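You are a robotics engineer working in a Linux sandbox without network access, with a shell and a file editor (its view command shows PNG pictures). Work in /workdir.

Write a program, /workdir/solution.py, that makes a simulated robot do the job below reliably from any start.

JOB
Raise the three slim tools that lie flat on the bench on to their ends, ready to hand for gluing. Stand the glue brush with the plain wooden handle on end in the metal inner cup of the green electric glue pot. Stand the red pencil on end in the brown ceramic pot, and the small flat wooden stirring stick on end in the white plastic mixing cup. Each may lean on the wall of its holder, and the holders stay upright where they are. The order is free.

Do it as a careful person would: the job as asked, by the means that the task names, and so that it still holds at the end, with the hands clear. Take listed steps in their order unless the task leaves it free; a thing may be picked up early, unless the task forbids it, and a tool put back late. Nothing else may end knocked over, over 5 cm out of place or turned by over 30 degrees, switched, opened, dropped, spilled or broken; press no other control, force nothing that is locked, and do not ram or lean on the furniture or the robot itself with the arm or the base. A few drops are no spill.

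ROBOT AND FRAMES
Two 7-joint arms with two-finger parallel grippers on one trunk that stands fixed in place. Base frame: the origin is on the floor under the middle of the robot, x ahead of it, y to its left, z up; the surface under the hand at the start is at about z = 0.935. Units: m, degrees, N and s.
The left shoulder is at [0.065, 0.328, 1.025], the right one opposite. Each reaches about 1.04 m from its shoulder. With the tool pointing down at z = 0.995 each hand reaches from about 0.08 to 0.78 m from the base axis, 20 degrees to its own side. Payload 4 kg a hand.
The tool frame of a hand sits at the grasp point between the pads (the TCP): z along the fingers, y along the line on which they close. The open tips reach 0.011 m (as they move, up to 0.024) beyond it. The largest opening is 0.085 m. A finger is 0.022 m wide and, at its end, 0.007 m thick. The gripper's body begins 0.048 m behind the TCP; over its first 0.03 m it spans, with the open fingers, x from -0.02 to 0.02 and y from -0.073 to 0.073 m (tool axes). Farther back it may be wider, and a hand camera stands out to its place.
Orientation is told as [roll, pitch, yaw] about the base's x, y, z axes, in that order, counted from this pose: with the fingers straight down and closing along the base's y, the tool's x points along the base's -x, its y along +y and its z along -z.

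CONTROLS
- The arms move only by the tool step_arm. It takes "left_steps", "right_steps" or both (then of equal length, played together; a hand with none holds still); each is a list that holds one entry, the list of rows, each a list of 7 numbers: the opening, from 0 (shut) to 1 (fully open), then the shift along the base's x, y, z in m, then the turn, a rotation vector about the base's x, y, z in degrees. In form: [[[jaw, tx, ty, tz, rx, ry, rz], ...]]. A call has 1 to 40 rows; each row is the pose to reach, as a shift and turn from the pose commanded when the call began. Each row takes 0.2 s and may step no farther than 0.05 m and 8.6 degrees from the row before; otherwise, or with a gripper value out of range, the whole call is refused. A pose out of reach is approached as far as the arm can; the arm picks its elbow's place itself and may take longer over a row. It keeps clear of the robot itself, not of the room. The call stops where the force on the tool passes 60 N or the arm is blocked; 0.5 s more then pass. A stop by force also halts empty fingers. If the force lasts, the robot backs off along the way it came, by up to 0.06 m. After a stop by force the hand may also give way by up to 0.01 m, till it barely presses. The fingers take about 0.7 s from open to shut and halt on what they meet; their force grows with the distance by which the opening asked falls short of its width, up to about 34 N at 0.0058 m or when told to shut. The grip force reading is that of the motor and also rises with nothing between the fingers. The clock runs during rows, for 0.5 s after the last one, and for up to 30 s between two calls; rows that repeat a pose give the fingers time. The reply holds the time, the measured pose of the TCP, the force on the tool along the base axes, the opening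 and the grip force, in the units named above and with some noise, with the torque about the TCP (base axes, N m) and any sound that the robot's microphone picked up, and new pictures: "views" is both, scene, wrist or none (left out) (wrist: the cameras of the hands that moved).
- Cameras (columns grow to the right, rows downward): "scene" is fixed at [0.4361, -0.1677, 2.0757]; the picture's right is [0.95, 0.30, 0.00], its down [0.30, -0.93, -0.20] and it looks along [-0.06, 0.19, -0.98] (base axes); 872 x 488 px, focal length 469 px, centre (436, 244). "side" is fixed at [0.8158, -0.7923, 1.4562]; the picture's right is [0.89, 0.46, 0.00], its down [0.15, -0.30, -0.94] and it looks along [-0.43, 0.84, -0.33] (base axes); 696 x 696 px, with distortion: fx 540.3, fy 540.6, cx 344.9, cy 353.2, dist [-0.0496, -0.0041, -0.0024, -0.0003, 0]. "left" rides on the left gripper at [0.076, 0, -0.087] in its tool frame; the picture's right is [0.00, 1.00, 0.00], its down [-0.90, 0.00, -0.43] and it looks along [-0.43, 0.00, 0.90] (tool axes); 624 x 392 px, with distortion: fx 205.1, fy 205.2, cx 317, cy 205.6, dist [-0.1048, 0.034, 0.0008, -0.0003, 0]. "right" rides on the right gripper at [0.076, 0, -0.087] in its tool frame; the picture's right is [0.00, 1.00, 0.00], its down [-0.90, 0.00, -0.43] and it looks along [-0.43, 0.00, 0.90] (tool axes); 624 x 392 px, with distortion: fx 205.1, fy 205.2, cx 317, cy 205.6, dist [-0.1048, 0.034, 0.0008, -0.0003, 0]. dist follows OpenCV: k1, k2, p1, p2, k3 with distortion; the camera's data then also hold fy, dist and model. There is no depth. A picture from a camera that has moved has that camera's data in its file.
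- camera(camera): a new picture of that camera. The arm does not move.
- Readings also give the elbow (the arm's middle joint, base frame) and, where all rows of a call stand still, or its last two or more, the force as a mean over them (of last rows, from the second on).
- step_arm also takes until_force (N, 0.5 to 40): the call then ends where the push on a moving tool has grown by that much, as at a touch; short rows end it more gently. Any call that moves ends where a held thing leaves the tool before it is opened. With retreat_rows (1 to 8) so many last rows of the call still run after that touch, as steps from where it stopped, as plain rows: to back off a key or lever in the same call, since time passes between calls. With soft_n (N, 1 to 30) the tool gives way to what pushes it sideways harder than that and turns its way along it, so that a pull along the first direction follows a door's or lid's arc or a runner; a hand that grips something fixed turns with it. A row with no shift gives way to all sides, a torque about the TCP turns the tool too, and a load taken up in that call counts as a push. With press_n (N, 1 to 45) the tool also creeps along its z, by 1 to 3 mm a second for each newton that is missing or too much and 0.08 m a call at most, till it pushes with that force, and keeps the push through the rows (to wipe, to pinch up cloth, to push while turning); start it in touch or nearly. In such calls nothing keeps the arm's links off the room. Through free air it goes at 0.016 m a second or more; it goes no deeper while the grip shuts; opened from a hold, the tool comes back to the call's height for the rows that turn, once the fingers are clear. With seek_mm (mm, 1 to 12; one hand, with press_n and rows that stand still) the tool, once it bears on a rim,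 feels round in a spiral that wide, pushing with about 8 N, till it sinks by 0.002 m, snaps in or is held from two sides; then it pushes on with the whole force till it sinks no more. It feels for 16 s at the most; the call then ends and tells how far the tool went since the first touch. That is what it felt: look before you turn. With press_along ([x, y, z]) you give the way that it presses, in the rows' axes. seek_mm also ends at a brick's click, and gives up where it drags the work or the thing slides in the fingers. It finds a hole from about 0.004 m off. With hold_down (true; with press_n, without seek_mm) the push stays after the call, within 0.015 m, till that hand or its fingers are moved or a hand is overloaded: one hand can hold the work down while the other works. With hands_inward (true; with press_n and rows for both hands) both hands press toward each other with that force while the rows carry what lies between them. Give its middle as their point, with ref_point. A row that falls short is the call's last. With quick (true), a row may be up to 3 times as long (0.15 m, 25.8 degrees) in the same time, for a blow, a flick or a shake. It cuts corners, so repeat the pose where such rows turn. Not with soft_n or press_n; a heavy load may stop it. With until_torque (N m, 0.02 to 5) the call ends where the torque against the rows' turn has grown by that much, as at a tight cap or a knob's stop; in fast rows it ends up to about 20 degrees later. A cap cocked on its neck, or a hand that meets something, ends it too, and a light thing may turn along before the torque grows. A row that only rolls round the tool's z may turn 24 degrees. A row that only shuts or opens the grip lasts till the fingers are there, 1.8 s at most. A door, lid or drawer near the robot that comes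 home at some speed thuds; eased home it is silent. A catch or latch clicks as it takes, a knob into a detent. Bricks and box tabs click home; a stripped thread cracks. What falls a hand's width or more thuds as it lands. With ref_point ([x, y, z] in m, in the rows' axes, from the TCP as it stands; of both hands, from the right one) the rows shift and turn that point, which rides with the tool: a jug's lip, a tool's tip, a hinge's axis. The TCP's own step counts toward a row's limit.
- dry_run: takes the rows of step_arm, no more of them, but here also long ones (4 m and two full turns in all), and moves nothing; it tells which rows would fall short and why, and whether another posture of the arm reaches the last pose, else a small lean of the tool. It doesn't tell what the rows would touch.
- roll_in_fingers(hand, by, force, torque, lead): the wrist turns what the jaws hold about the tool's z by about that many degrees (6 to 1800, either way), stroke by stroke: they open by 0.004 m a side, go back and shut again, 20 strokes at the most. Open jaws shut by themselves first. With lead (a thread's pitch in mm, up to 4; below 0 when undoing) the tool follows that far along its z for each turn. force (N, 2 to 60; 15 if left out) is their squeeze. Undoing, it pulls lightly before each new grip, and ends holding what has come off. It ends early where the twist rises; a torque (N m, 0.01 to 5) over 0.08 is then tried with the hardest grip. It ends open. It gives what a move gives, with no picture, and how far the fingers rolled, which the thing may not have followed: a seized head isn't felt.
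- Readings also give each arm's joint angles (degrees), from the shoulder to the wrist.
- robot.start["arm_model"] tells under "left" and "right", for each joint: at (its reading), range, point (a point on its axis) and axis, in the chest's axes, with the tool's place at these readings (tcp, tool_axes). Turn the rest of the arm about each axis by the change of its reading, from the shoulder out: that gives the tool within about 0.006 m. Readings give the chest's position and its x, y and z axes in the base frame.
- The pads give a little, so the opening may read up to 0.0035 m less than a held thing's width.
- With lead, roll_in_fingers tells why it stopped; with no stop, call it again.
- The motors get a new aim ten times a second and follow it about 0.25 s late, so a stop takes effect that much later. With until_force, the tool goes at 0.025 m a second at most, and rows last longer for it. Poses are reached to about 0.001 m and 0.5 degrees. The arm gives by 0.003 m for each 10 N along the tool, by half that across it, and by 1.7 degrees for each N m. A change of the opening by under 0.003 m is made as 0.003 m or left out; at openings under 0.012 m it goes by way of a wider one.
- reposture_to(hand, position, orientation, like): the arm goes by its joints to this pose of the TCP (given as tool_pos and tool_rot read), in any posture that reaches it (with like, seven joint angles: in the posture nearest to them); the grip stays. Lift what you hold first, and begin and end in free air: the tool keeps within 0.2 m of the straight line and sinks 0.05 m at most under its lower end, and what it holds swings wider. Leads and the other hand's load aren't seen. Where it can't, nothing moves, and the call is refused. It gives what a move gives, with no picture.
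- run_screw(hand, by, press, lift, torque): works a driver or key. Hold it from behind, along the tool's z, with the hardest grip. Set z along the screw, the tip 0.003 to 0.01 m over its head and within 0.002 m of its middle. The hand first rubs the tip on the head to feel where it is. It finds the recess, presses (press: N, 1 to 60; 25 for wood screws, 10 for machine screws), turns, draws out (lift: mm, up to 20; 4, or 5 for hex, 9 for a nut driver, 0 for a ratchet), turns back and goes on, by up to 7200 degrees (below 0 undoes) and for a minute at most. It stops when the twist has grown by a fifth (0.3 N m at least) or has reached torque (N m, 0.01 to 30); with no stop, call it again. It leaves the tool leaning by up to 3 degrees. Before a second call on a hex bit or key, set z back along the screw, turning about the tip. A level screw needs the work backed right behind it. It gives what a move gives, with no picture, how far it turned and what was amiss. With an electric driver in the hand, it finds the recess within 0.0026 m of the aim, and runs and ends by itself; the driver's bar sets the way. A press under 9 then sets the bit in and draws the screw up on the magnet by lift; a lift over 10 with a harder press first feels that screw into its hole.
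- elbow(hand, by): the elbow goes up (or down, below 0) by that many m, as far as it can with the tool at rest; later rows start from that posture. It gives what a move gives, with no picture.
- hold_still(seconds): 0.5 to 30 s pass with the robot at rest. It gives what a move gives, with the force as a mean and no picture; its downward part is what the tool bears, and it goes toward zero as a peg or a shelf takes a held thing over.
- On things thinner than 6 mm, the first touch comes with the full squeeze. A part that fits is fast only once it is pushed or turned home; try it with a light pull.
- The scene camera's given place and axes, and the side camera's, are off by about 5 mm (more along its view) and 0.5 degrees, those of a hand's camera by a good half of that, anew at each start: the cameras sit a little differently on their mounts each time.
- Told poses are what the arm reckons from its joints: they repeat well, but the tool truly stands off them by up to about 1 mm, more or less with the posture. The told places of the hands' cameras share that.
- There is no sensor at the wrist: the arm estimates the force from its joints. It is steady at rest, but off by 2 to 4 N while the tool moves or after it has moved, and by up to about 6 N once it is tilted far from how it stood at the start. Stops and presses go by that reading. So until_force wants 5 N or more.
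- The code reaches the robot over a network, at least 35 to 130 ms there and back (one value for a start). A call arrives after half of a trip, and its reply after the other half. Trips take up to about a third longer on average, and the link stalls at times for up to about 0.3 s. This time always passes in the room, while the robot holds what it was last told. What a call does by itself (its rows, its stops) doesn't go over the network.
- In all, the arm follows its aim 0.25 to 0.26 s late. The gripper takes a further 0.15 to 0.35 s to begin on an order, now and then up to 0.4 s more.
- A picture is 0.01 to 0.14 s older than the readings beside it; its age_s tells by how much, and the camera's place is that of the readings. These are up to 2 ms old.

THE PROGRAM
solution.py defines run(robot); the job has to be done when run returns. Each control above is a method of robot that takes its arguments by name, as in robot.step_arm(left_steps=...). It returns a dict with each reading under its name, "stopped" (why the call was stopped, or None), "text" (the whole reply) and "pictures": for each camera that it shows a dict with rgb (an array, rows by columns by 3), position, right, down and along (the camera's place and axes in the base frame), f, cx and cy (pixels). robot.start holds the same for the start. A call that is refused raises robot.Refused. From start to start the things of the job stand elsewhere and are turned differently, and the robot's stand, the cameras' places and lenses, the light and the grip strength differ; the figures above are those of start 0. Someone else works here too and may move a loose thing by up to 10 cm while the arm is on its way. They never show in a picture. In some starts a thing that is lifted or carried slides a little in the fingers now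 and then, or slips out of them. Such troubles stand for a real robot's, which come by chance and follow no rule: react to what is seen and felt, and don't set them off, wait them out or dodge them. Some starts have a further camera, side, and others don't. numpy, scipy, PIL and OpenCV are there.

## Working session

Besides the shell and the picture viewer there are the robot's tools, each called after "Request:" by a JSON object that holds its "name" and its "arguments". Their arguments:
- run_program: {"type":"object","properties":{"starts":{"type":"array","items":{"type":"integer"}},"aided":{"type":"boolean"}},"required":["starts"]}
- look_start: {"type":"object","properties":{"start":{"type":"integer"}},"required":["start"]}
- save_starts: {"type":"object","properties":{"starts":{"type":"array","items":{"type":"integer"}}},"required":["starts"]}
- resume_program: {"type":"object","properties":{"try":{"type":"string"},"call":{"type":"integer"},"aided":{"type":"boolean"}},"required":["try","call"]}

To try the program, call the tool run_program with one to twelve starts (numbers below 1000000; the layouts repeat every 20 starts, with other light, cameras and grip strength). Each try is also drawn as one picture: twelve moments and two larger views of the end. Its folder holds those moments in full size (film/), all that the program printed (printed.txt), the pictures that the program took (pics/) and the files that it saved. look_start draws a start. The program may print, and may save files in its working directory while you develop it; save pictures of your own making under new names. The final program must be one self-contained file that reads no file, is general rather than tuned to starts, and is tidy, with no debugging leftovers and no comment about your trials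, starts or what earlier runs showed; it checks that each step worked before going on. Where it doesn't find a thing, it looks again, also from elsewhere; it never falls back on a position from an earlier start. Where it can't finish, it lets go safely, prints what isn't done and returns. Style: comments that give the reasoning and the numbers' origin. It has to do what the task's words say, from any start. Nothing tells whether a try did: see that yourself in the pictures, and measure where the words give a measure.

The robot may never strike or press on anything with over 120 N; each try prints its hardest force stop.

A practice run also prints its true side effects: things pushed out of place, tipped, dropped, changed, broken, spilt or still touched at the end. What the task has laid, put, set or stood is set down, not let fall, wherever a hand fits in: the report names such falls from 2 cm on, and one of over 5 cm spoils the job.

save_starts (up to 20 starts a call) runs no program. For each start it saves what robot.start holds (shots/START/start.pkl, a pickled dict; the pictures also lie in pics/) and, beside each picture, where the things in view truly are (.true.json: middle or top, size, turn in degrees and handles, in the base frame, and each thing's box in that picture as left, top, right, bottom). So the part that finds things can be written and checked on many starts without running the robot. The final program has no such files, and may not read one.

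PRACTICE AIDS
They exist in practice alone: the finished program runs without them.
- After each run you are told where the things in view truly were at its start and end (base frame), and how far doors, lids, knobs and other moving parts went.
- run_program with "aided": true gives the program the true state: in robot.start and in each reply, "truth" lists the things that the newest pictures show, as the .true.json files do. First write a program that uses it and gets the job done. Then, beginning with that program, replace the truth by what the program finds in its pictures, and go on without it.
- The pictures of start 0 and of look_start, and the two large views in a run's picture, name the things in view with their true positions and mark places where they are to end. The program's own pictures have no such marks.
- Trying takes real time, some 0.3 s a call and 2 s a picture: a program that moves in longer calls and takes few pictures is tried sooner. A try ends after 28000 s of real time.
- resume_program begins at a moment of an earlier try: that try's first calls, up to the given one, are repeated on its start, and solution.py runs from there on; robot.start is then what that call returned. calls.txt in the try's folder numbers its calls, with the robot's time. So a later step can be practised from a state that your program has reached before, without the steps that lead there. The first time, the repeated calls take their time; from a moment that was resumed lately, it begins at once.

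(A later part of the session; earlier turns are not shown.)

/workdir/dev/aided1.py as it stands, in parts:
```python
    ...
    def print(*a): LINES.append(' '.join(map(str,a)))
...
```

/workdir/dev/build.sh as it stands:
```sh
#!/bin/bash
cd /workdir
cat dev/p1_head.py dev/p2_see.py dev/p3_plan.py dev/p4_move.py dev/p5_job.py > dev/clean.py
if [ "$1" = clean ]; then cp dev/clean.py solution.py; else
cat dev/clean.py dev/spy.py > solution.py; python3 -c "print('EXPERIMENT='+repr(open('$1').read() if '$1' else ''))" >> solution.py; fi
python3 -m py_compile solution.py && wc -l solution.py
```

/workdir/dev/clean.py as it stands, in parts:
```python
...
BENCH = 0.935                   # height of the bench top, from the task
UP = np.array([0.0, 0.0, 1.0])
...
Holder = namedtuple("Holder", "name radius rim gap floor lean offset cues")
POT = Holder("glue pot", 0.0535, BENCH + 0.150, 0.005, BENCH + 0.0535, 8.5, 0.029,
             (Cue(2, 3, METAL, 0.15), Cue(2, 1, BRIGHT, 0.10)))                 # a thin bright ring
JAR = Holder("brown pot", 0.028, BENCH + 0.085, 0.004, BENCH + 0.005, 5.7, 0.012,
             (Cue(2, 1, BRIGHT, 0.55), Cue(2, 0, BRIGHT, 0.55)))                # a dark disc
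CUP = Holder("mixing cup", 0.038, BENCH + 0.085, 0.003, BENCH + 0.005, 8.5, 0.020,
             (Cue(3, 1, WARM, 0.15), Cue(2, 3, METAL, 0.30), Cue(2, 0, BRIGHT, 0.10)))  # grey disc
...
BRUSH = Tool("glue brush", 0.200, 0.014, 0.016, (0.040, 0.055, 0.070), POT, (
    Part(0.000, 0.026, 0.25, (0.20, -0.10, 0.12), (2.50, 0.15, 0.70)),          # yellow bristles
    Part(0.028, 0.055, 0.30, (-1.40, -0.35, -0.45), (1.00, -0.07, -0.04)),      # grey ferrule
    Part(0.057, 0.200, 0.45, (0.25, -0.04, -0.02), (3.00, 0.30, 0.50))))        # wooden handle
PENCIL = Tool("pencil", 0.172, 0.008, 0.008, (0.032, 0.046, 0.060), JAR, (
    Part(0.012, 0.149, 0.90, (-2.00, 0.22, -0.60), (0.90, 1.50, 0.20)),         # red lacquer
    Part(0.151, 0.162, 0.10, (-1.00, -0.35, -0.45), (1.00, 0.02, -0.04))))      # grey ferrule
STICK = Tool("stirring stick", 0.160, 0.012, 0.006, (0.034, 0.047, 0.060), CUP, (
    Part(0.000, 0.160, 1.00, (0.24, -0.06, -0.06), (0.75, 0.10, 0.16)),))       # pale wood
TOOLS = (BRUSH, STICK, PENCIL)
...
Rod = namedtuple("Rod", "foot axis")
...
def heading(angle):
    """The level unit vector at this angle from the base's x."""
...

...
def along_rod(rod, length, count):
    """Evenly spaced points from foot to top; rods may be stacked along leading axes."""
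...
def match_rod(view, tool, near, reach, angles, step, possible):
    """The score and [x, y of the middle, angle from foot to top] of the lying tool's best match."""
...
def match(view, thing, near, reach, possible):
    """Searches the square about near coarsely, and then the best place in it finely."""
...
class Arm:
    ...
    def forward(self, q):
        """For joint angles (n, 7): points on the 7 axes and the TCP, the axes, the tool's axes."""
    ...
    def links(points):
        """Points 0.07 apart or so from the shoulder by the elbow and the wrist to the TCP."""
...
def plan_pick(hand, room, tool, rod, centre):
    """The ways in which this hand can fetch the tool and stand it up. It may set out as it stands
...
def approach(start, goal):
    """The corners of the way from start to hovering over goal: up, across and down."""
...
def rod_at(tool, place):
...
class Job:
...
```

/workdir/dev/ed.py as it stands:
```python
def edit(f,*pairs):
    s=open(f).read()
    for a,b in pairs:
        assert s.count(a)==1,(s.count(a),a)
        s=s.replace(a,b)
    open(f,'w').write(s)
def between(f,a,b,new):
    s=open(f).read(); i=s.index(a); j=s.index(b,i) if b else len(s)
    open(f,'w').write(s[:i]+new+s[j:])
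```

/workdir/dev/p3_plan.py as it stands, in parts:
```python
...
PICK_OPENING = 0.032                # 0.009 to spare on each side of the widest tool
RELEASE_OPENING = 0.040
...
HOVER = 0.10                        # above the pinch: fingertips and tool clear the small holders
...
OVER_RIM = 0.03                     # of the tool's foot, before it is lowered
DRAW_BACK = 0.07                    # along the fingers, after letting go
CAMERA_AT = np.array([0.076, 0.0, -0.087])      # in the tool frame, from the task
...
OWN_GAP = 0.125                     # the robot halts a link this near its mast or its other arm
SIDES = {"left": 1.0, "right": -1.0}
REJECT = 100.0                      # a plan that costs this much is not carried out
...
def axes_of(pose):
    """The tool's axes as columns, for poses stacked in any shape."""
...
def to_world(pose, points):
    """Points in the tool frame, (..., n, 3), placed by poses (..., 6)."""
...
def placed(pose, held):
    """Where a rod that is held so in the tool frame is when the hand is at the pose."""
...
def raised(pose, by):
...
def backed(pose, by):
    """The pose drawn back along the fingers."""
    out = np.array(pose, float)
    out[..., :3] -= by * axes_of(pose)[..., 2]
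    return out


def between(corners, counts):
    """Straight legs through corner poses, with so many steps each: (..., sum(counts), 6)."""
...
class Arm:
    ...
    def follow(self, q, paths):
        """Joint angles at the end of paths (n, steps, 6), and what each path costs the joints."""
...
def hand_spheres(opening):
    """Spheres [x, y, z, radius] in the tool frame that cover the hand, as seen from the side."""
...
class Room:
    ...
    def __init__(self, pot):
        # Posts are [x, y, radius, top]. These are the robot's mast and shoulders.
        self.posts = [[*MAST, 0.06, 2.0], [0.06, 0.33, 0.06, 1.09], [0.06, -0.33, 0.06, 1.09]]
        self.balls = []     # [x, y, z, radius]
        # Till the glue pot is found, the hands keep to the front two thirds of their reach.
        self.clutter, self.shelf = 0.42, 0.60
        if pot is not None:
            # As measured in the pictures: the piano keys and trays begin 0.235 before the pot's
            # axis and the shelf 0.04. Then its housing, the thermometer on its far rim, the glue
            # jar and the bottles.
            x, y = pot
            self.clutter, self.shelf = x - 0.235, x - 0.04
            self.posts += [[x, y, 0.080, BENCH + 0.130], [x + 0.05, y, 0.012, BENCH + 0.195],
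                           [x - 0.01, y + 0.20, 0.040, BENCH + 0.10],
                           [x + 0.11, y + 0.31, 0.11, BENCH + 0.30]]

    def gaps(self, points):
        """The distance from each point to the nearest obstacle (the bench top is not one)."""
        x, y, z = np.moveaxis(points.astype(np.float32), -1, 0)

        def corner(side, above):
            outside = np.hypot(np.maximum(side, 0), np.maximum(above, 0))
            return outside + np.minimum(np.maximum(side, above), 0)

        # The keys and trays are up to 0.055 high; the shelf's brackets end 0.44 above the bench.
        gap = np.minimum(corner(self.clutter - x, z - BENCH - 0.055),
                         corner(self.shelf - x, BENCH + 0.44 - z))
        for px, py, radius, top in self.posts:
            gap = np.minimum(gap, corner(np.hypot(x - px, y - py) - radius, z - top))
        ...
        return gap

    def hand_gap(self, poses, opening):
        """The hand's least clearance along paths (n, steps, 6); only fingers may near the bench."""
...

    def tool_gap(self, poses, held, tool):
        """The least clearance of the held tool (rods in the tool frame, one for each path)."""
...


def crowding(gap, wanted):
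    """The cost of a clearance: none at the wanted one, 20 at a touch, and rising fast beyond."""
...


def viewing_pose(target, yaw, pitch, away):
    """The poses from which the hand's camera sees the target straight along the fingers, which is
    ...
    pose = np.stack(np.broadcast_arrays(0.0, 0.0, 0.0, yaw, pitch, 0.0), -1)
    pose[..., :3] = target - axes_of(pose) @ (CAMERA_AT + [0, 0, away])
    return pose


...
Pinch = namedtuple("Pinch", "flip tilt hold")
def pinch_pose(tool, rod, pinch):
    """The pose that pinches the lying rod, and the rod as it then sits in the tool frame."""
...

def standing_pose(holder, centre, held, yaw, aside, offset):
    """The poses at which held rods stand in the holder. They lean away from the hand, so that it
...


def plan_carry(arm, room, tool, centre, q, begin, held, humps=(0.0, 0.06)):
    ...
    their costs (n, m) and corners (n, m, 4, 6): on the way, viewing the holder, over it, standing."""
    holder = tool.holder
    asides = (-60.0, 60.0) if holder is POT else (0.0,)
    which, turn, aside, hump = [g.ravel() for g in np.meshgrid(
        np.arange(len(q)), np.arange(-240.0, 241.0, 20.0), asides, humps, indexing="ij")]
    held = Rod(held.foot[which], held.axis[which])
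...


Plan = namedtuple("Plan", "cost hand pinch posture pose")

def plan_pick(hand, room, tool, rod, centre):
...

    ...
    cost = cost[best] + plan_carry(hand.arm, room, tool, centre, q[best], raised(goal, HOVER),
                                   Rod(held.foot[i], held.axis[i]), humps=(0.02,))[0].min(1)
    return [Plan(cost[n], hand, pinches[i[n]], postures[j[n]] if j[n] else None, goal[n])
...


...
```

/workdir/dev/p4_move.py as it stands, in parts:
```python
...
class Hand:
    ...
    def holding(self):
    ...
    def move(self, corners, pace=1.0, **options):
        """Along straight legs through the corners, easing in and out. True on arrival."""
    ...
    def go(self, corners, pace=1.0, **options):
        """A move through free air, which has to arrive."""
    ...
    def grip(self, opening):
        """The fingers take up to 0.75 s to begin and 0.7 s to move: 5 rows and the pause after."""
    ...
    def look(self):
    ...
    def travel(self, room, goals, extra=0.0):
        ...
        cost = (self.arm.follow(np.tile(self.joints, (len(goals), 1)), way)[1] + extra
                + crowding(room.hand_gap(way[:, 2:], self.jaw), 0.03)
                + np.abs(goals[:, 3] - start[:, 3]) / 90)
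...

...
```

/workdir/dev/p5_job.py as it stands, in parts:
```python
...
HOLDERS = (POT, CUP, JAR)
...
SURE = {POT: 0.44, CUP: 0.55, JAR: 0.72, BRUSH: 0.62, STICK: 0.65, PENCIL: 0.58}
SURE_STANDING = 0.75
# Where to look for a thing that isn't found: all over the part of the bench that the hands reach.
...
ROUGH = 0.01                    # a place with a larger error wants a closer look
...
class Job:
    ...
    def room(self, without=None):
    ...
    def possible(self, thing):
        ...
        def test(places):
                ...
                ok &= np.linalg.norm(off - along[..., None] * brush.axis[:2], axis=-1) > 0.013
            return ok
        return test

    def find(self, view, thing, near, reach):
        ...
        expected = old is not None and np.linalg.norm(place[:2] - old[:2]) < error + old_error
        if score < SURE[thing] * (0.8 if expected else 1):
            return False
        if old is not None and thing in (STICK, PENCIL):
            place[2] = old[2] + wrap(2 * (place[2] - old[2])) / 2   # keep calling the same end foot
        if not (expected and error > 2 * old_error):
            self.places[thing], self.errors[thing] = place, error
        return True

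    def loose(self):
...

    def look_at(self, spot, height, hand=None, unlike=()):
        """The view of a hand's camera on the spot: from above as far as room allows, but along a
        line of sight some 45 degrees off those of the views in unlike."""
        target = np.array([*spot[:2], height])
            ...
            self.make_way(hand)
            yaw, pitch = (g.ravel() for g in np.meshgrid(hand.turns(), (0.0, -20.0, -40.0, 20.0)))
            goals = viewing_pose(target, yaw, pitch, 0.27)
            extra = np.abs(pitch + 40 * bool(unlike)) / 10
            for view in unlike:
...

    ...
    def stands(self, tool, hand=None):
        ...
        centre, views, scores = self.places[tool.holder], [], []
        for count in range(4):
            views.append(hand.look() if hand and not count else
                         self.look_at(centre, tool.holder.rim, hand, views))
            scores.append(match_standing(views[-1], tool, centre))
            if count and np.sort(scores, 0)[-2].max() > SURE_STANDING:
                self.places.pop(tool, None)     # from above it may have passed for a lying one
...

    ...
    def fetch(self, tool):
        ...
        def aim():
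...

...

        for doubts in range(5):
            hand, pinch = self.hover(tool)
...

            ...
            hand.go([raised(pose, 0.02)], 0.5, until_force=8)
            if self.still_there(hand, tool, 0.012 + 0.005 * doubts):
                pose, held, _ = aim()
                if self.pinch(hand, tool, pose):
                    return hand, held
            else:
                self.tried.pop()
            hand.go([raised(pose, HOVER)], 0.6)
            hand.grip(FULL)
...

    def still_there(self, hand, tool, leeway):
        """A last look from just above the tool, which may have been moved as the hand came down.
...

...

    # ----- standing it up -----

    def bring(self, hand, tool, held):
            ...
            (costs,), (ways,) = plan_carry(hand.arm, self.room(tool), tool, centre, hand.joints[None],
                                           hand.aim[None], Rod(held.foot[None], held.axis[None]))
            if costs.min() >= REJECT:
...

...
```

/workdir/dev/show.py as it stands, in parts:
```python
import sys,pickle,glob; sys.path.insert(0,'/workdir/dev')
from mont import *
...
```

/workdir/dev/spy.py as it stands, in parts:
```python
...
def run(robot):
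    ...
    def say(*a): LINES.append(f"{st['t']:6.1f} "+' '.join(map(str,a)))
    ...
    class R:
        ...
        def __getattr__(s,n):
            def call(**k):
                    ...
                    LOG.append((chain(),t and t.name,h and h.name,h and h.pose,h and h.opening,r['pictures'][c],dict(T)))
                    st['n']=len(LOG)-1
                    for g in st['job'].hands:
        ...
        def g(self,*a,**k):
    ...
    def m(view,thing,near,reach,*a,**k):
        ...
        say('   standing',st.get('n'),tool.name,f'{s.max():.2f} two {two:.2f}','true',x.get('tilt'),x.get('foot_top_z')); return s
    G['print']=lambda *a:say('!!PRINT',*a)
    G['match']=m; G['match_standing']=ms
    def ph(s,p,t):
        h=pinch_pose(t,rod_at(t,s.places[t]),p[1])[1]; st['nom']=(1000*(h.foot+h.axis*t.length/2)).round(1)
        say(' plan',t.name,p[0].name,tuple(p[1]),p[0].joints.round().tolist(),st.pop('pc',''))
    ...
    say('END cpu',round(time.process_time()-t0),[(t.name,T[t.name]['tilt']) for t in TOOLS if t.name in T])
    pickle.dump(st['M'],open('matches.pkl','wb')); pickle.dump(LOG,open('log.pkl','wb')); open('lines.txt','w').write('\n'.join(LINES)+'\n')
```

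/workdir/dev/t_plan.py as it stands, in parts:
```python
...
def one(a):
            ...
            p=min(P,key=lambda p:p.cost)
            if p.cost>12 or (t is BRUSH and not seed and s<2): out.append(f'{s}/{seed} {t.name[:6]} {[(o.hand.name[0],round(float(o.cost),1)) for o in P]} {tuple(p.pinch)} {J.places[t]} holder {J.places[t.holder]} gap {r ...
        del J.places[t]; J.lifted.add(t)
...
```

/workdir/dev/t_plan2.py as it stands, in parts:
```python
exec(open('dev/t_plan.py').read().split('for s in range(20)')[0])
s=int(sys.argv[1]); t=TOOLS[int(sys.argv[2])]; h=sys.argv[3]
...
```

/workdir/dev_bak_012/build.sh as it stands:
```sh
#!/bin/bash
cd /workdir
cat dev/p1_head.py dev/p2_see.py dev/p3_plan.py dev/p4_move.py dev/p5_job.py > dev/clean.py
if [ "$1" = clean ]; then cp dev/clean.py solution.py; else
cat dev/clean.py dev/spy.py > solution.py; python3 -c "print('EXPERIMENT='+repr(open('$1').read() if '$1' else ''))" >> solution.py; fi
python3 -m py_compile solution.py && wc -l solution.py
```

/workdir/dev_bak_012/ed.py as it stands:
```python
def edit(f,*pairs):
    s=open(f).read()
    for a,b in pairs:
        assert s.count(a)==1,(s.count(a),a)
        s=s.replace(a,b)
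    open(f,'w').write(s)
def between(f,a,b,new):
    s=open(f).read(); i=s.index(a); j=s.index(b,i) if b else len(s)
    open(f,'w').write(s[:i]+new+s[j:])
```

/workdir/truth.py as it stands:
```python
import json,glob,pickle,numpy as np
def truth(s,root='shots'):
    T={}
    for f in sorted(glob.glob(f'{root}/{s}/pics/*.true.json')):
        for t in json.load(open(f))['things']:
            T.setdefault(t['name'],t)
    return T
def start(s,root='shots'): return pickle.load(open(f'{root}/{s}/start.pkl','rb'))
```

```bash
cd /workdir; cat > /tmp/e2.py <<'E'
import sys; sys.path.insert(0,'/workdir/dev')
from ed import *
edit('dev/p1_head.py',('8.5, 0.029,','8.5, 0.027,'),('5.7, 0.012,','5.7, 0.010,'))
f='dev/p3_plan.py'
edit(f,('''        self.clutter, self.shelf = 0.42, 0.60
''','''        self.edge, self.clutter, self.shelf = 0.20, 0.42, 0.60
'''),
('''            # As measured in the pictures: the piano keys and trays begin 0.235 before the pot's
            # axis and the shelf 0.04. Then its housing, the thermometer on its far rim, the glue
            # jar and the bottles.
            x, y = pot
            self.clutter, self.shelf = x - 0.235, x - 0.04
''','''            # As measured in the pictures: the bench begins 0.5 before the pot's axis, the piano
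            # keys and trays 0.235 and the shelf 0.04. Then the pot's housing, the thermometer on
            # its far rim, the glue jar and the bottles.
            x, y = pot
            self.edge, self.clutter, self.shelf = x - 0.5, x - 0.235, x - 0.04
'''))
between(f,'    def tool_gap(','def crowding(','''    def carry_cost(self, poses, held, tool):
        """What paths (n, steps, 6) cost with the tool in the hand (one rod for each path): for want
        of room, and for each bit of the way that isn't over free bench, where a slip does least harm."""
        points = to_world(poses, along_rod(held, tool.length, 8)[:, None])
        gap = (np.minimum(self.gaps(points), points[..., 2] - BENCH) - tool.width / 2).min((-1, -2))
        below = self.gaps(points * [1, 1, 0] + (BENCH + 0.02) * UP)
        harm = (below < 0.015) + 4 * np.clip((self.edge + 0.05 - points[..., 0]) / 0.05, 0, 1)
        return (crowding(self.hand_gap(poses[:, 1::2], tool.width), 0.04) + crowding(gap, 0.022)
                + 8 * harm.mean((-1, -2)))


''')
between(f,'def standing_pose(','Plan = namedtuple','''def standing_pose(holder, centre, held, yaw, offset):
    """The poses at which held rods stand in the holder. They lean toward the hand: a tool that has
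    sagged in the fingers has its foot farther ahead, and so still finds the mouth."""
    slant = np.degrees(np.arctan2(-held.axis[..., 0], -held.axis[..., 2]))
    pose = np.stack(np.broadcast_arrays(0.0, 0.0, 0.0, yaw, holder.lean - slant, 0.0), -1)
    foot = to_world(pose, held.foot[..., None, :])[..., 0, :]
    pose[..., :3] = np.array([*centre, holder.floor + 0.002]) + offset * heading(yaw) - foot
    return pose


def plan_carry(arm, room, tool, centre, q, begin, held, detours):
    """For n arms that hold the tool at the poses begin: m ways into the holder for each. Returns
    their costs (n, m) and corners (n, m, 4, 6): on the way, viewing the holder, over it, standing."""
    holder = tool.holder
    which, turn, bend = [g.ravel() for g in np.meshgrid(
        np.arange(len(q)), np.arange(-240.0, 241.0, 20.0), np.arange(len(detours)), indexing="ij")]
    held, detour = Rod(held.foot[which], held.axis[which]), np.array(detours)[bend]
    stand, over = (standing_pose(holder, centre, held, begin[which, 3] + turn, share * holder.offset)
                   for share in (1.0, 0.7))     # the foot enters with room to spare
    over = raised(over, holder.rim - holder.floor + OVER_RIM)
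    view = viewing_pose(np.array([*centre, holder.rim]), stand[:, 3], -42.0, 0.24)
    via = (begin[which] + view) / 2
    via[:, :3] += detour
    way = between([begin[which], via, view, over], [8, 8, 4])
    last = between([over, stand, backed(stand, DRAW_BACK)], [3, 2])
    cost = (arm.follow(q[which], np.concatenate([way, last], 1))[1] + np.abs(turn) / 90
            + 15 * np.linalg.norm(detour, axis=1))
    ok = cost < REJECT
    cost[ok] += (room.carry_cost(way[ok], Rod(held.foot[ok], held.axis[ok]), tool)
                 + crowding(room.hand_gap(last[ok], RELEASE_OPENING), 0.025))
    return cost.reshape(len(q), -1), np.stack([via, view, over, stand], 1).reshape(len(q), -1, 4, 6)


''')
edit(f,('Rod(held.foot[i], held.axis[i]), humps=(0.02,))[0].min(1)','Rod(held.foot[i], held.axis[i]), [0.02 * UP])[0].min(1)'),
('SIDES = {','DETOURS = list(itertools.product((-0.06, 0.0, 0.06), (-0.06, 0.0, 0.06), (0.0, 0.06)))    # halfway\nSIDES = {'))
edit('dev/p4_move.py',('+ crowding(room.hand_gap(way[:, 2:], self.jaw), 0.03)','+ 3 * crowding(room.hand_gap(way[:, 2:], self.jaw), 0.03)'))
f='dev/p5_job.py'
edit(f,('SURE_STANDING = 0.75','SURE_STANDING = {BRUSH: 0.82, STICK: 0.82, PENCIL: 0.55}    # nothing else about is red'),
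('> SURE_STANDING:','> SURE_STANDING[tool]:'),
('''hand.aim[None], Rod(held.foot[None], held.axis[None]))''','''hand.aim[None], Rod(held.foot[None], held.axis[None]), DETOURS)'''),
('''            return ok
        return test''','''            if thing in self.standing:      # seen from above, it passes for one that lies close by
                ok &= np.linalg.norm(places - self.places[thing.holder], axis=-1) > 0.13
            return ok
        return test'''),
('''        if score < SURE[thing] * (0.8 if expected else 1):
            return False
''','''        # That the best match comes just where the thing was last is evidence in itself.
        if score < SURE[thing] * (1 if not expected else 0.55 if thing in HOLDERS else 0.8):
            return False
'''),
('''        if not (expected and error > 2 * old_error):
            self.places[thing], self.errors[thing] = place, error
        return True
''','''        if expected and error > 2 * old_error:
            return True
        if expected and thing in HOLDERS and old_error < 2 * error:
            place = (place + old) / 2       # cameras in other poses err in other directions
        self.places[thing], self.errors[thing] = place, error
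        return True
'''),
('''    def look_at(self, spot, height, hand=None, unlike=()):
        """The view of a hand's camera on the spot: from above as far as room allows, but along a
        line of sight some 45 degrees off those of the views in unlike."""''','''    def look_at(self, spot, height, slant=0.0, hand=None, unlike=()):
        """The view of a hand's camera on the spot. As far as room allows, its line of sight is by
        slant off the vertical, and 45 degrees off those of the views in unlike."""'''),
('(0.0, -20.0, -40.0, 20.0)))','(0.0, -20.0, -40.0, -60.0)))'),
('extra = np.abs(pitch + 40 * bool(unlike)) / 10','extra = np.abs(pitch + slant) / 7'),
('for count in range(4):','for count in range(5):'),
('self.look_at(centre, tool.holder.rim, hand, views))','self.look_at(centre, tool.holder.rim, 60.0, hand, views))'),
('for doubts in range(5):','for _ in range(5):'),
('''            if self.still_there(hand, tool, 0.012 + 0.005 * doubts):
                pose, held, _ = aim()
                if self.pinch(hand, tool, pose):
                    return hand, held
            else:
                self.tried.pop()
''','''            if self.still_there(hand, tool):
                pose, held, _ = aim()
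                if self.pinch(hand, tool, pose):
                    self.lift(hand, tool, held)
                    return hand, held
'''),
('''        holder = tool.holder
        for _ in range(3):
            over, stand''','''        holder = tool.holder
        self.lifted.add(tool)
        for _ in range(3):
            over, stand'''))
between(f,'    def still_there(','    # ----- standing it up','''    def still_there(self, hand, tool):
        """A last look from just above the tool, which may have been moved as the hand came down.
        It tells the line of the tool exactly, but not its ends: those are shaded or out of sight."""
        view, before, possible = hand.look(), self.places[tool], self.possible(tool)
        angles = before[2] + np.arange(-5, 5.1, 0.5)
        score, place = match_rod(view, tool, before[:2], 0.008, angles, 0.0007, possible)
        # Moved along itself by 0.02, a tool would fit a tenth better there than here.
        if score < max(0.8 * SURE[tool], match(view, tool, before[:2], 0.06, possible)[0] - 0.07):
            return False
        axis = heading(place[2])[:2]
        place[:2] -= (place[:2] - before[:2]) @ axis * axis
        self.places[tool] = place
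        return True

    def pinch(self, hand, tool, pose):
        """The last bit down and the grip. False where the fingers don't get the tool."""
        hand.move([raised(pose, 0.012), pose], 0.1, until_force=8)
        if hand.pose[2] > pose[2] + 0.003:      # a finger has come down on something
            return False
        hand.trail = [hand.aim]
        hand.grip(0.0)
        if not (hand.holding() and hand.opening < tool.width + 0.004):
            hand.grip(PICK_OPENING)
            return False
        del self.places[tool]
        self.lifted.discard(tool)
        return True

    def lift(self, hand, tool, held):
        """Raises the tool, slanting toward free bench where it lay near the edge or other things."""
        shifts = np.array(list(itertools.product(np.linspace(-0.06, 0.06, 5), repeat=2)))
        clear = raised(hand.aim, 0.012)
        tops = raised(hand.aim, HOVER) + np.pad(shifts, ((0, 0), (0, 4)))
        way = between([np.tile(clear, (len(tops), 1)), tops], [6])
        cost = (self.room(tool).carry_cost(way, Rod(held.foot[None], held.axis[None]), tool)
                + hand.arm.follow(np.tile(hand.joints, (len(tops), 1)), way)[1]
                + 10 * np.linalg.norm(shifts, axis=1))
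        hand.go([clear, tops[cost.argmin()]], 0.4)

''')
E
python3 /tmp/e2.py; bash dev/build.sh; python3 - <<'E'
import numpy as np
exec(open('/workdir/dev/clean.py').read())
rod=Rod(np.array([.3,0,BENCH+.004]),np.array([1.,0,0]))
pose,held=pinch_pose(PENCIL,rod,Pinch(False,30,.032))
s=standing_pose(JAR,[0,0],held,np.array(0.),JAR.offset); print(s,placed(s,held), axes_of(s)[:,2])
E
```

```text
1203 solution.py
[ 2.39614684e-04  0.00000000e+00  1.07362019e+00  0.00000000e+00
 -5.43000000e+01  0.00000000e+00] Rod(foot=array([0.01 , 0.   , 0.942]), axis=array([0.09931975, 0.        , 0.99505557])) [ 0.81208353  0.         -0.58354121]
```

```bash
cd /workdir; python3 - <<'E'
import sys; sys.path.insert(0,'/workdir/dev')
from ed import *
edit('dev/p3_plan.py',('yaw, holder.lean - slant, 0.0','yaw, -slant - holder.lean, 0.0'),('+ offset * heading(yaw) - foot','- offset * heading(yaw) - foot'))
edit('dev/t_plan.py',('if p.cost>12 or','if p.cost>20 or'))
E
bash dev/build.sh; python3 dev/t_plan.py 0 | cut -c1-150
```

```text
1203 solution.py
0/0 glue b [('l', 41.8)] (False, 15, 0.055) [  0.35    0.233 180.   ] holder [0.775 0.15 ] gap [0.048] t 0.6
1/0 glue b [('l', 34.4)] (False, 15, 0.04) [  0.3     0.233 180.   ] holder [0.725 0.15 ] gap [0.027] t 0.7
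2/0 glue b [('l', 43.3)] (False, 0, 0.055) [  0.25    0.283 180.   ] holder [0.675 0.2  ] gap [0.016] t 0.3
3/0 glue b [('l', 34.9)] (False, 15, 0.04) [  0.3     0.233 180.   ] holder [0.725 0.15 ] gap [0.051] t 0.5
4/0 glue b [('l', 50.0)] (False, 30, 0.04) [  0.35    0.183 180.   ] holder [0.775 0.1  ] gap [0.006] t 0.6
5/0 glue b [('l', 41.8)] (False, 15, 0.055) [  0.35    0.233 180.   ] holder [0.775 0.15 ] gap [0.051] t 0.5
6/0 glue b [('l', 40.6)] (False, 30, 0.04) [  0.35    0.183 180.   ] holder [0.775 0.1  ] gap [0.041] t 0.7
7/0 glue b [('l', 36.8)] (False, 15, 0.04) [  0.3     0.183 180.   ] holder [0.725 0.1  ] gap [0.051] t 0.8
8/0 glue b [('l', 33.1)] (False, 15, 0.04) [  0.25    0.233 180.   ] holder [0.675 0.15 ] gap [0.035] t 0.5
9/0 glue b [('l', 40.7)] (False, 30, 0.04) [  0.35    0.183 180.   ] holder [0.775 0.1  ] gap [0.022] t 0.9
9/0 pencil [('r', 25.8)] (True, 30, 0.06) [ 0.489 -0.308 82.   ] holder [ 0.453 -0.097] gap [0.004] t 1.4
10/0 glue b [('l', 35.3)] (False, 15, 0.04) [  0.3     0.233 180.   ] holder [0.725 0.15 ] gap [0.051] t 0.6
11/0 glue b [('l', 35.2)] (False, 15, 0.04) [  0.3     0.233 180.   ] holder [0.725 0.15 ] gap [0.051] t 0.6
12/0 glue b [('l', 41.7)] (False, 15, 0.055) [  0.35    0.233 180.   ] holder [0.775 0.15 ] gap [0.051] t 0.6
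13/0 glue b [('l', 34.4)] (False, 15, 0.04) [  0.3     0.233 180.   ] holder [0.725 0.15 ] gap [0.051] t 0.4
13/0 stirri [('l', 34.1), ('r', 23.5)] (False, 30, 0.047) [   0.308   -0.01  -101.   ] holder [0.41  0.032] gap [0.046] t 0.7
14/0 glue b [('l', 34.4)] (False, 15, 0.04) [  0.3     0.233 180.   ] holder [0.725 0.15 ] gap [0.051] t 0.4
15/0 glue b [('l', 34.5)] (False, 15, 0.04) [  0.3     0.233 180.   ] holder [0.725 0.15 ] gap [0.051] t 0.4
16/0 glue b [('l', 33.1)] (False, 15, 0.04) [  0.25    0.233 180.   ] holder [0.675 0.15 ] gap [0.035] t 0.3
16/0 stirri [('l', 29.7), ('r', 42.2)] (False, 15, 0.06) [   0.239   -0.063 -178.   ] holder [0.363 0.014] gap [0.051] t 0.5
17/0 glue b [('l', 34.5)] (False, 15, 0.04) [  0.3     0.233 180.   ] holder [0.725 0.15 ] gap [0.051] t 0.4
18/0 glue b [('l', 40.3)] (False, 30, 0.04) [  0.35    0.183 180.   ] holder [0.775 0.1  ] gap [0.046] t 0.5
19/0 glue b [('l', 41.7)] (False, 15, 0.055) [  0.35    0.233 180.   ] holder [0.775 0.15 ] gap [0.051] t 0.5
19/0 stirri [('l', 25.7), ('r', 20.8)] (True, 15, 0.034) [  0.45  -0.08 -80.  ] holder [0.429 0.089] gap [0.009] t 0.9
```

```bash
cd /workdir; cat > dev/t_dec.py <<'E'
import sys,time; sys.path.insert(0,'.')
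from truth import *
exec(open('dev/clean.py').read())
np.set_printoptions(precision=2,suppress=True,linewidth=170)
TN={POT:'glue pot liner',JAR:'brush jar',CUP:'mixing cup'}
class R: pass
for s in map(int,sys.argv[1:]):
    r=R(); r.start=start(s); T=truth(s); J=Job(r)
    for h in J.hands: h.joints=h.arm.postures[2]; h.aim=h.pose=h.arm.pose(h.joints)
    for h,n in TN.items(): J.places[h]=np.array(T[n]['centre'][:2])
    for t in TOOLS: J.places[t]=np.array([*T[t.name]['centre'][:2],180. if t is BRUSH else T[t.name]['yaw']])
    t=BRUSH; room=J.room(t); rod=rod_at(t,J.places[t]); h=J.hands[0]
    p=min(plan_pick(h,room,t,rod,J.places[POT]),key=lambda p:p.cost)
    q0=h.joints if p.posture is None else p.posture; a=h.arm.pose(q0); g=p.pose
    q,c=h.arm.follow(q0[None],between(approach(a,g)+[g,raised(g,HOVER)],[2,16,3,3,3])[None])
    held=pinch_pose(t,rod,p.pinch)[1]; H=Rod(held.foot[None],held.axis[None])
    (C,),(W,)=plan_carry(h.arm,room,t,J.places[POT],q,raised(g,HOVER)[None],H,DETOURS); w=W[C.argmin()]
    way=between([raised(g,HOVER),*w[:3]],[8,8,4]); last=between([w[2],w[3],backed(w[3],DRAW_BACK)],[3,2])
    print(s,round(p.cost,1),tuple(p.pinch),'approach',c,'carry',C.min().round(1),'follow',h.arm.follow(q,np.vstack([way,last])[None])[1],'carry_cost',room.carry_cost(way[None],H,t),'handgap',room.hand_gap(way[None],.014),room.hand_gap(last[None],.04))
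    print('   ',g,'\n   ',w[0],w[1],w[3]); qq=q; sp=[];nr=[]
    for P in np.vstack([way,last]):
        qq=h.arm.follow(qq,P[None,None])[0]; m=np.minimum(qq-h.arm.low,h.arm.high-qq)[0]; sp.append(f'{m.argmin()+1}:{m.min():.0f}'); nr.append(distance.cdist(h.arm.links(h.arm.forward(qq)[0])[0],h.arm.obstacles).min())
    print('   ',' '.join(sp),'near',min(nr).round(3))
E
python3 dev/t_dec.py 0 1 2 6
```

```text
0 41.8 (False, 15, 0.055) approach [2.53] carry 26.7 follow [0.23] carry_cost [23.97] handgap [0.] [0.05]
    [  0.29   0.23   0.96 180.    15.     0.  ] 
    [  0.45   0.21   1.16 250.   -13.5    0.  ] [  0.74   0.18   1.25 320.   -42.     0.  ] [  0.72   0.19   1.15 320.   -83.5    0.  ]
    4:31 4:38 6:37 6:32 6:28 6:24 6:20 6:17 6:15 6:13 6:13 6:15 6:18 6:23 6:29 6:35 6:49 6:59 4:62 4:53 4:48 4:44 4:40 4:36 4:33 near 0.352
1 34.4 (False, 15, 0.04) approach [4.75] carry 17.2 follow [1.33] carry_cost [13.16] handgap [0.02] [0.03]
    [  0.25   0.23   0.96 180.    15.     0.  ] 
    [  0.41   0.18   1.16 100.   -13.5    0.  ] [  0.68   0.13   1.25  20.   -42.     0.  ] [  0.66   0.13   1.13  20.   -83.5    0.  ]
    4:28 4:33 6:38 6:33 6:27 6:22 6:18 6:15 6:12 6:11 6:11 6:13 6:18 6:24 6:32 6:40 7:53 6:63 4:61 4:52 4:48 4:44 4:40 4:38 4:36 near 0.21
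2 43.3 (False, 0, 0.055) approach [3.57] carry 32.2 follow [4.21] carry_cost [24.42] handgap [0.] [0.02]
    [  0.19   0.28   0.96 180.     0.     0.  ] 
    [  0.36   0.23   1.15 110.   -21.     0.  ] [  0.64   0.17   1.25  40.   -42.     0.  ] [  0.62   0.16   1.14  40.   -98.5    0.  ]
    3:17 3:21 3:24 6:23 6:20 6:16 6:14 6:11 6:10 6:9 6:9 6:11 6:13 3:15 3:14 3:12 3:19 3:26 3:32 3:39 3:38 3:37 3:37 3:35 3:34 near 0.187
6 40.6 (False, 30, 0.04) approach [7.51] carry 21.4 follow [0.29] carry_cost [18.11] handgap [0.02] [0.03]
    [   0.3     0.18    0.96 -180.     30.      0.  ] 
    [   0.45    0.21    1.16 -100.     -6.      0.  ] [  0.73   0.12   1.25 -20.   -42.     0.  ] [  0.71   0.12   1.14 -20.   -68.5    0.  ]
    3:15 3:20 3:25 3:29 6:32 6:27 6:22 6:18 6:15 6:14 6:15 6:18 1:24 1:26 1:29 7:19 7:25 7:31 7:40 1:45 3:38 3:34 3:37 4:37 4:33 near 0.295
```

```bash
cd /workdir; cat >> dev/t_dec.py <<'E'
    S=hand_spheres(.014); P=to_world(way,S[:,:3]); G=room.gaps(P)-S[:,3]; print('    gaps',(G.min(1)*1000).round().astype(int).tolist()); i,j=np.unravel_index(G.argmin(),G.shape); print('    ',S[j],P[i,j])
    P=to_world(way,along_rod(held,.2,8)); print('    tool',((room.gaps(P).min(1)-.007)*1000).round().astype(int).tolist())
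E
python3 dev/t_dec.py 0 2 | grep -A2 gaps
```

```text
    gaps [125, 133, 142, 151, 161, 164, 160, 159, 157, 145, 127, 114, 91, 60, 31, 4, 18, 33, 49, 63]
     [-0.04  0.   -0.1   0.03] [0.71 0.2  1.35]
    tool [84, 75, 70, 68, 68, 70, 73, 76, 73, 74, 78, 83, 88, 94, 74, 48, 31, 15, 14, 25]
--
    gaps [78, 99, 89, 83, 83, 88, 98, 110, 121, 137, 127, 116, 93, 62, 32, 4, 24, 46, 67, 87]
     [-0.04  0.   -0.1   0.03] [0.61 0.15 1.35]
    tool [30, 26, 31, 37, 47, 56, 68, 73, 80, 91, 104, 110, 116, 113, 103, 91, 59, 35, 15, 25]
```

View /workdir/start0/pics/000_side.png

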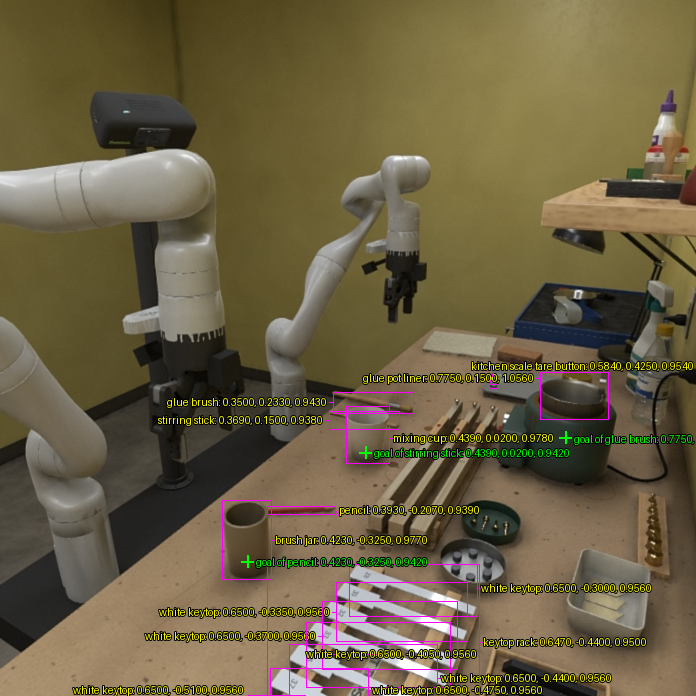

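```bash
cd /workdir; python3 - <<'E'
import sys; sys.path.insert(0,'/workdir/dev')
from ed import *
edit('dev/p3_plan.py',('-42.0, 0.24)','-45.0, 0.27)'),("the shelf's brackets end 0.44 above the bench","the shelf's underside is 0.44 above the bench"))
edit('dev/p5_job.py',('''        if expected and error > 2 * old_error:
            return True
        if expected and thing in HOLDERS and old_error < 2 * error:
''','''        if expected and error > max(old_error, ROUGH):
            return True
        if expected and thing in HOLDERS and old_error < ROUGH:
'''))
edit('dev/spy.py',("    G['print']=","""    l0=Job.lift
    def lf(self,hand,tool,held):
        self.robot.camera(camera=hand.name); a=hand.aim; l0(self,hand,tool,held); say(' lifted',(hand.aim-a)[:2])
    Job.lift=lf
    G['print']="""),
("st['n']=len(LOG)-1","st['n']=len(LOG)-1; HELD.append(st.get('held'))"),("LOG=[];","LOG=[]; HELD=[];"),
("st['nom']=","st['held']=h; st['nom']="),("pickle.dump(st['M'],","pickle.dump([h and tuple(h) for h in HELD],open('held.pkl','wb')); pickle.dump(st['M'],"))
E
bash dev/build.sh; python3 dev/t_dec.py 0 1 2 6 | grep "approach\|gaps"
```

```text
1207 solution.py
0 29.1 (False, 15, 0.055) approach [2.53] carry 12.9 follow [0.03] carry_cost [10.06] handgap [0.02] [0.05]
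    gaps [123, 130, 138, 149, 145, 142, 143, 148, 166, 159, 144, 131, 105, 75, 47, 20, 31, 42, 52, 63]
1 24.0 (False, 15, 0.04) approach [4.75] carry 8.4 follow [0.86] carry_cost [4.45] handgap [0.04] [0.03]
    gaps [84, 92, 102, 115, 130, 146, 163, 172, 171, 177, 173, 146, 118, 91, 66, 41, 54, 66, 79, 92]
2 70.9 (False, 0, 0.055) approach [3.08] carry 58.9 follow [44.35] carry_cost [10.98] handgap [0.02] [0.02]
    gaps [81, 97, 89, 86, 91, 100, 113, 129, 148, 165, 147, 125, 101, 77, 50, 20, 36, 53, 70, 87]
6 26.0 (False, 15, 0.055) approach [2.49] carry 12.5 follow [0.02] carry_cost [10.01] handgap [0.02] [0.05]
    gaps [118, 118, 109, 105, 104, 108, 115, 125, 138, 151, 144, 131, 105, 75, 47, 20, 31, 42, 52, 63]
```

```bash
cd /workdir; python3 - <<'E'
import sys; sys.path.insert(0,'/workdir/dev')
from ed import *
edit('dev/p3_plan.py',('''    which, turn, bend = [g.ravel() for g in np.meshgrid(
        np.arange(len(q)), np.arange(-240.0, 241.0, 20.0), np.arange(len(detours)), indexing="ij")]
''','''    which, turn, away, bend = [g.ravel() for g in np.meshgrid(
        range(len(q)), np.arange(-240.0, 241.0, 20.0), (0.23, 0.27), range(len(detours)), indexing="ij")]
'''),('-45.0, 0.27)','-44.0, away)'),
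('''    pose[..., :3] = target - axes_of(pose) @ (CAMERA_AT + [0, 0, away])
    return pose
''','''    pose[..., :3] = target - axes_of(pose) @ CAMERA_AT
    return backed(pose, away)
'''),
('out[..., :3] -= by * axes_of(pose)[..., 2]','out[..., :3] -= np.expand_dims(by, -1) * axes_of(pose)[..., 2]'))
E
bash dev/build.sh; python3 dev/t_dec.py 0 1 2 6 | grep "approach\|gaps";  python3 dev/t_plan.py 1 | cut -c1-150 | awk '{print}' | grep -v "glue b \[('l', [12]"
```

```text
1207 solution.py
0 31.7 (False, 15, 0.055) approach [2.53] carry 15.1 follow [0.06] carry_cost [12.18] handgap [0.02] [0.05]
    gaps [123, 130, 139, 149, 145, 142, 143, 148, 166, 157, 142, 129, 102, 72, 44, 16, 28, 40, 51, 63]
1 26.4 (False, 15, 0.04) approach [4.75] carry 8.9 follow [1.19] carry_cost [4.63] handgap [0.04] [0.03]
    gaps [84, 92, 103, 116, 131, 147, 164, 172, 171, 177, 170, 143, 114, 87, 61, 36, 50, 64, 78, 92]
2 36.0 (False, 0, 0.055) approach [3.57] carry 21.9 follow [5.12] carry_cost [12.81] handgap [0.02] [0.02]
    gaps [77, 103, 103, 101, 103, 109, 117, 128, 137, 151, 142, 130, 103, 73, 44, 16, 33, 51, 69, 87]
6 27.5 (False, 30, 0.04) approach [7.51] carry 8.1 follow [0.41] carry_cost [4.69] handgap [0.04] [0.03]
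    gaps [117, 119, 116, 116, 118, 124, 132, 144, 150, 160, 168, 140, 112, 85, 60, 36, 44, 51, 59, 66]
1/1 glue b [('l', 43.0)] (False, 0, 0.055) [  0.239   0.307 197.088] holder [0.725 0.15 ] gap [0.011] t 0.4
2/1 glue b [('l', 33.9)] (False, 15, 0.04) [  0.215   0.262 199.43 ] holder [0.675 0.2  ] gap [0.009] t 1.0
3/1 glue b [('l', 38.0)] (False, 15, 0.04) [  0.308   0.284 160.921] holder [0.725 0.15 ] gap [0.051] t 0.7
6/1 glue b [('l', 34.7)] (False, 30, 0.055) [  0.411   0.169 158.328] holder [0.775 0.1  ] gap [0.016] t 1.3
7/1 glue b [('l', 33.8)] (False, 15, 0.07) [  0.359   0.179 160.032] holder [0.725 0.1  ] gap [0.051] t 1.0
9/1 pencil NONE [ 0.509 -0.234 97.615]
13/1 glue b [('l', 42.8)] (False, 15, 0.04) [  0.32    0.261 158.686] holder [0.725 0.15 ] gap [0.051] t 0.6
14/1 glue b [('l', 35.5)] (False, 15, 0.07) [  0.351   0.296 176.003] holder [0.725 0.15 ] gap [0.051] t 0.7
15/1 stirri [('l', 35.1), ('r', 31.1)] (False, 30, 0.034) [   0.326    0.054 -175.962] holder [0.387 0.12 ] gap [0.001] t 1.4
16/1 stirri [('l', 31.4), ('r', 33.5)] (False, 15, 0.034) [   0.19    -0.078 -189.223] holder [0.363 0.014] gap [0.035] t 1.7
18/1 glue b [('l', 32.2)] (False, 30, 0.07) [  0.419   0.149 176.264] holder [0.775 0.1  ] gap [0.023] t 1.4
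19/1 stirri [('l', 22.0)] (True, 30, 0.034) [   0.452   -0.12  -108.567] holder [0.429 0.089] gap [0.009] t 1.1
```

```bash
cd /workdir; python3 - <<'E'
import sys; sys.path.insert(0,'/workdir/dev')
from ed import *
edit('dev/spy.py',("    Job.lift=lf\n","""    Job.lift=lf
    g0=Job.glimpse
    def gl(self,holder):
        h=[h for h in self.hands if h.holding()]
        if h and h[0].pose[4]<-50 and h[0].pose[2]>holder.rim+.12: self.robot.camera(camera=h[0].name)
        return g0(self,holder)
    Job.glimpse=gl
"""))
E
bash dev/build.sh
```

```text
1213 solution.py
```

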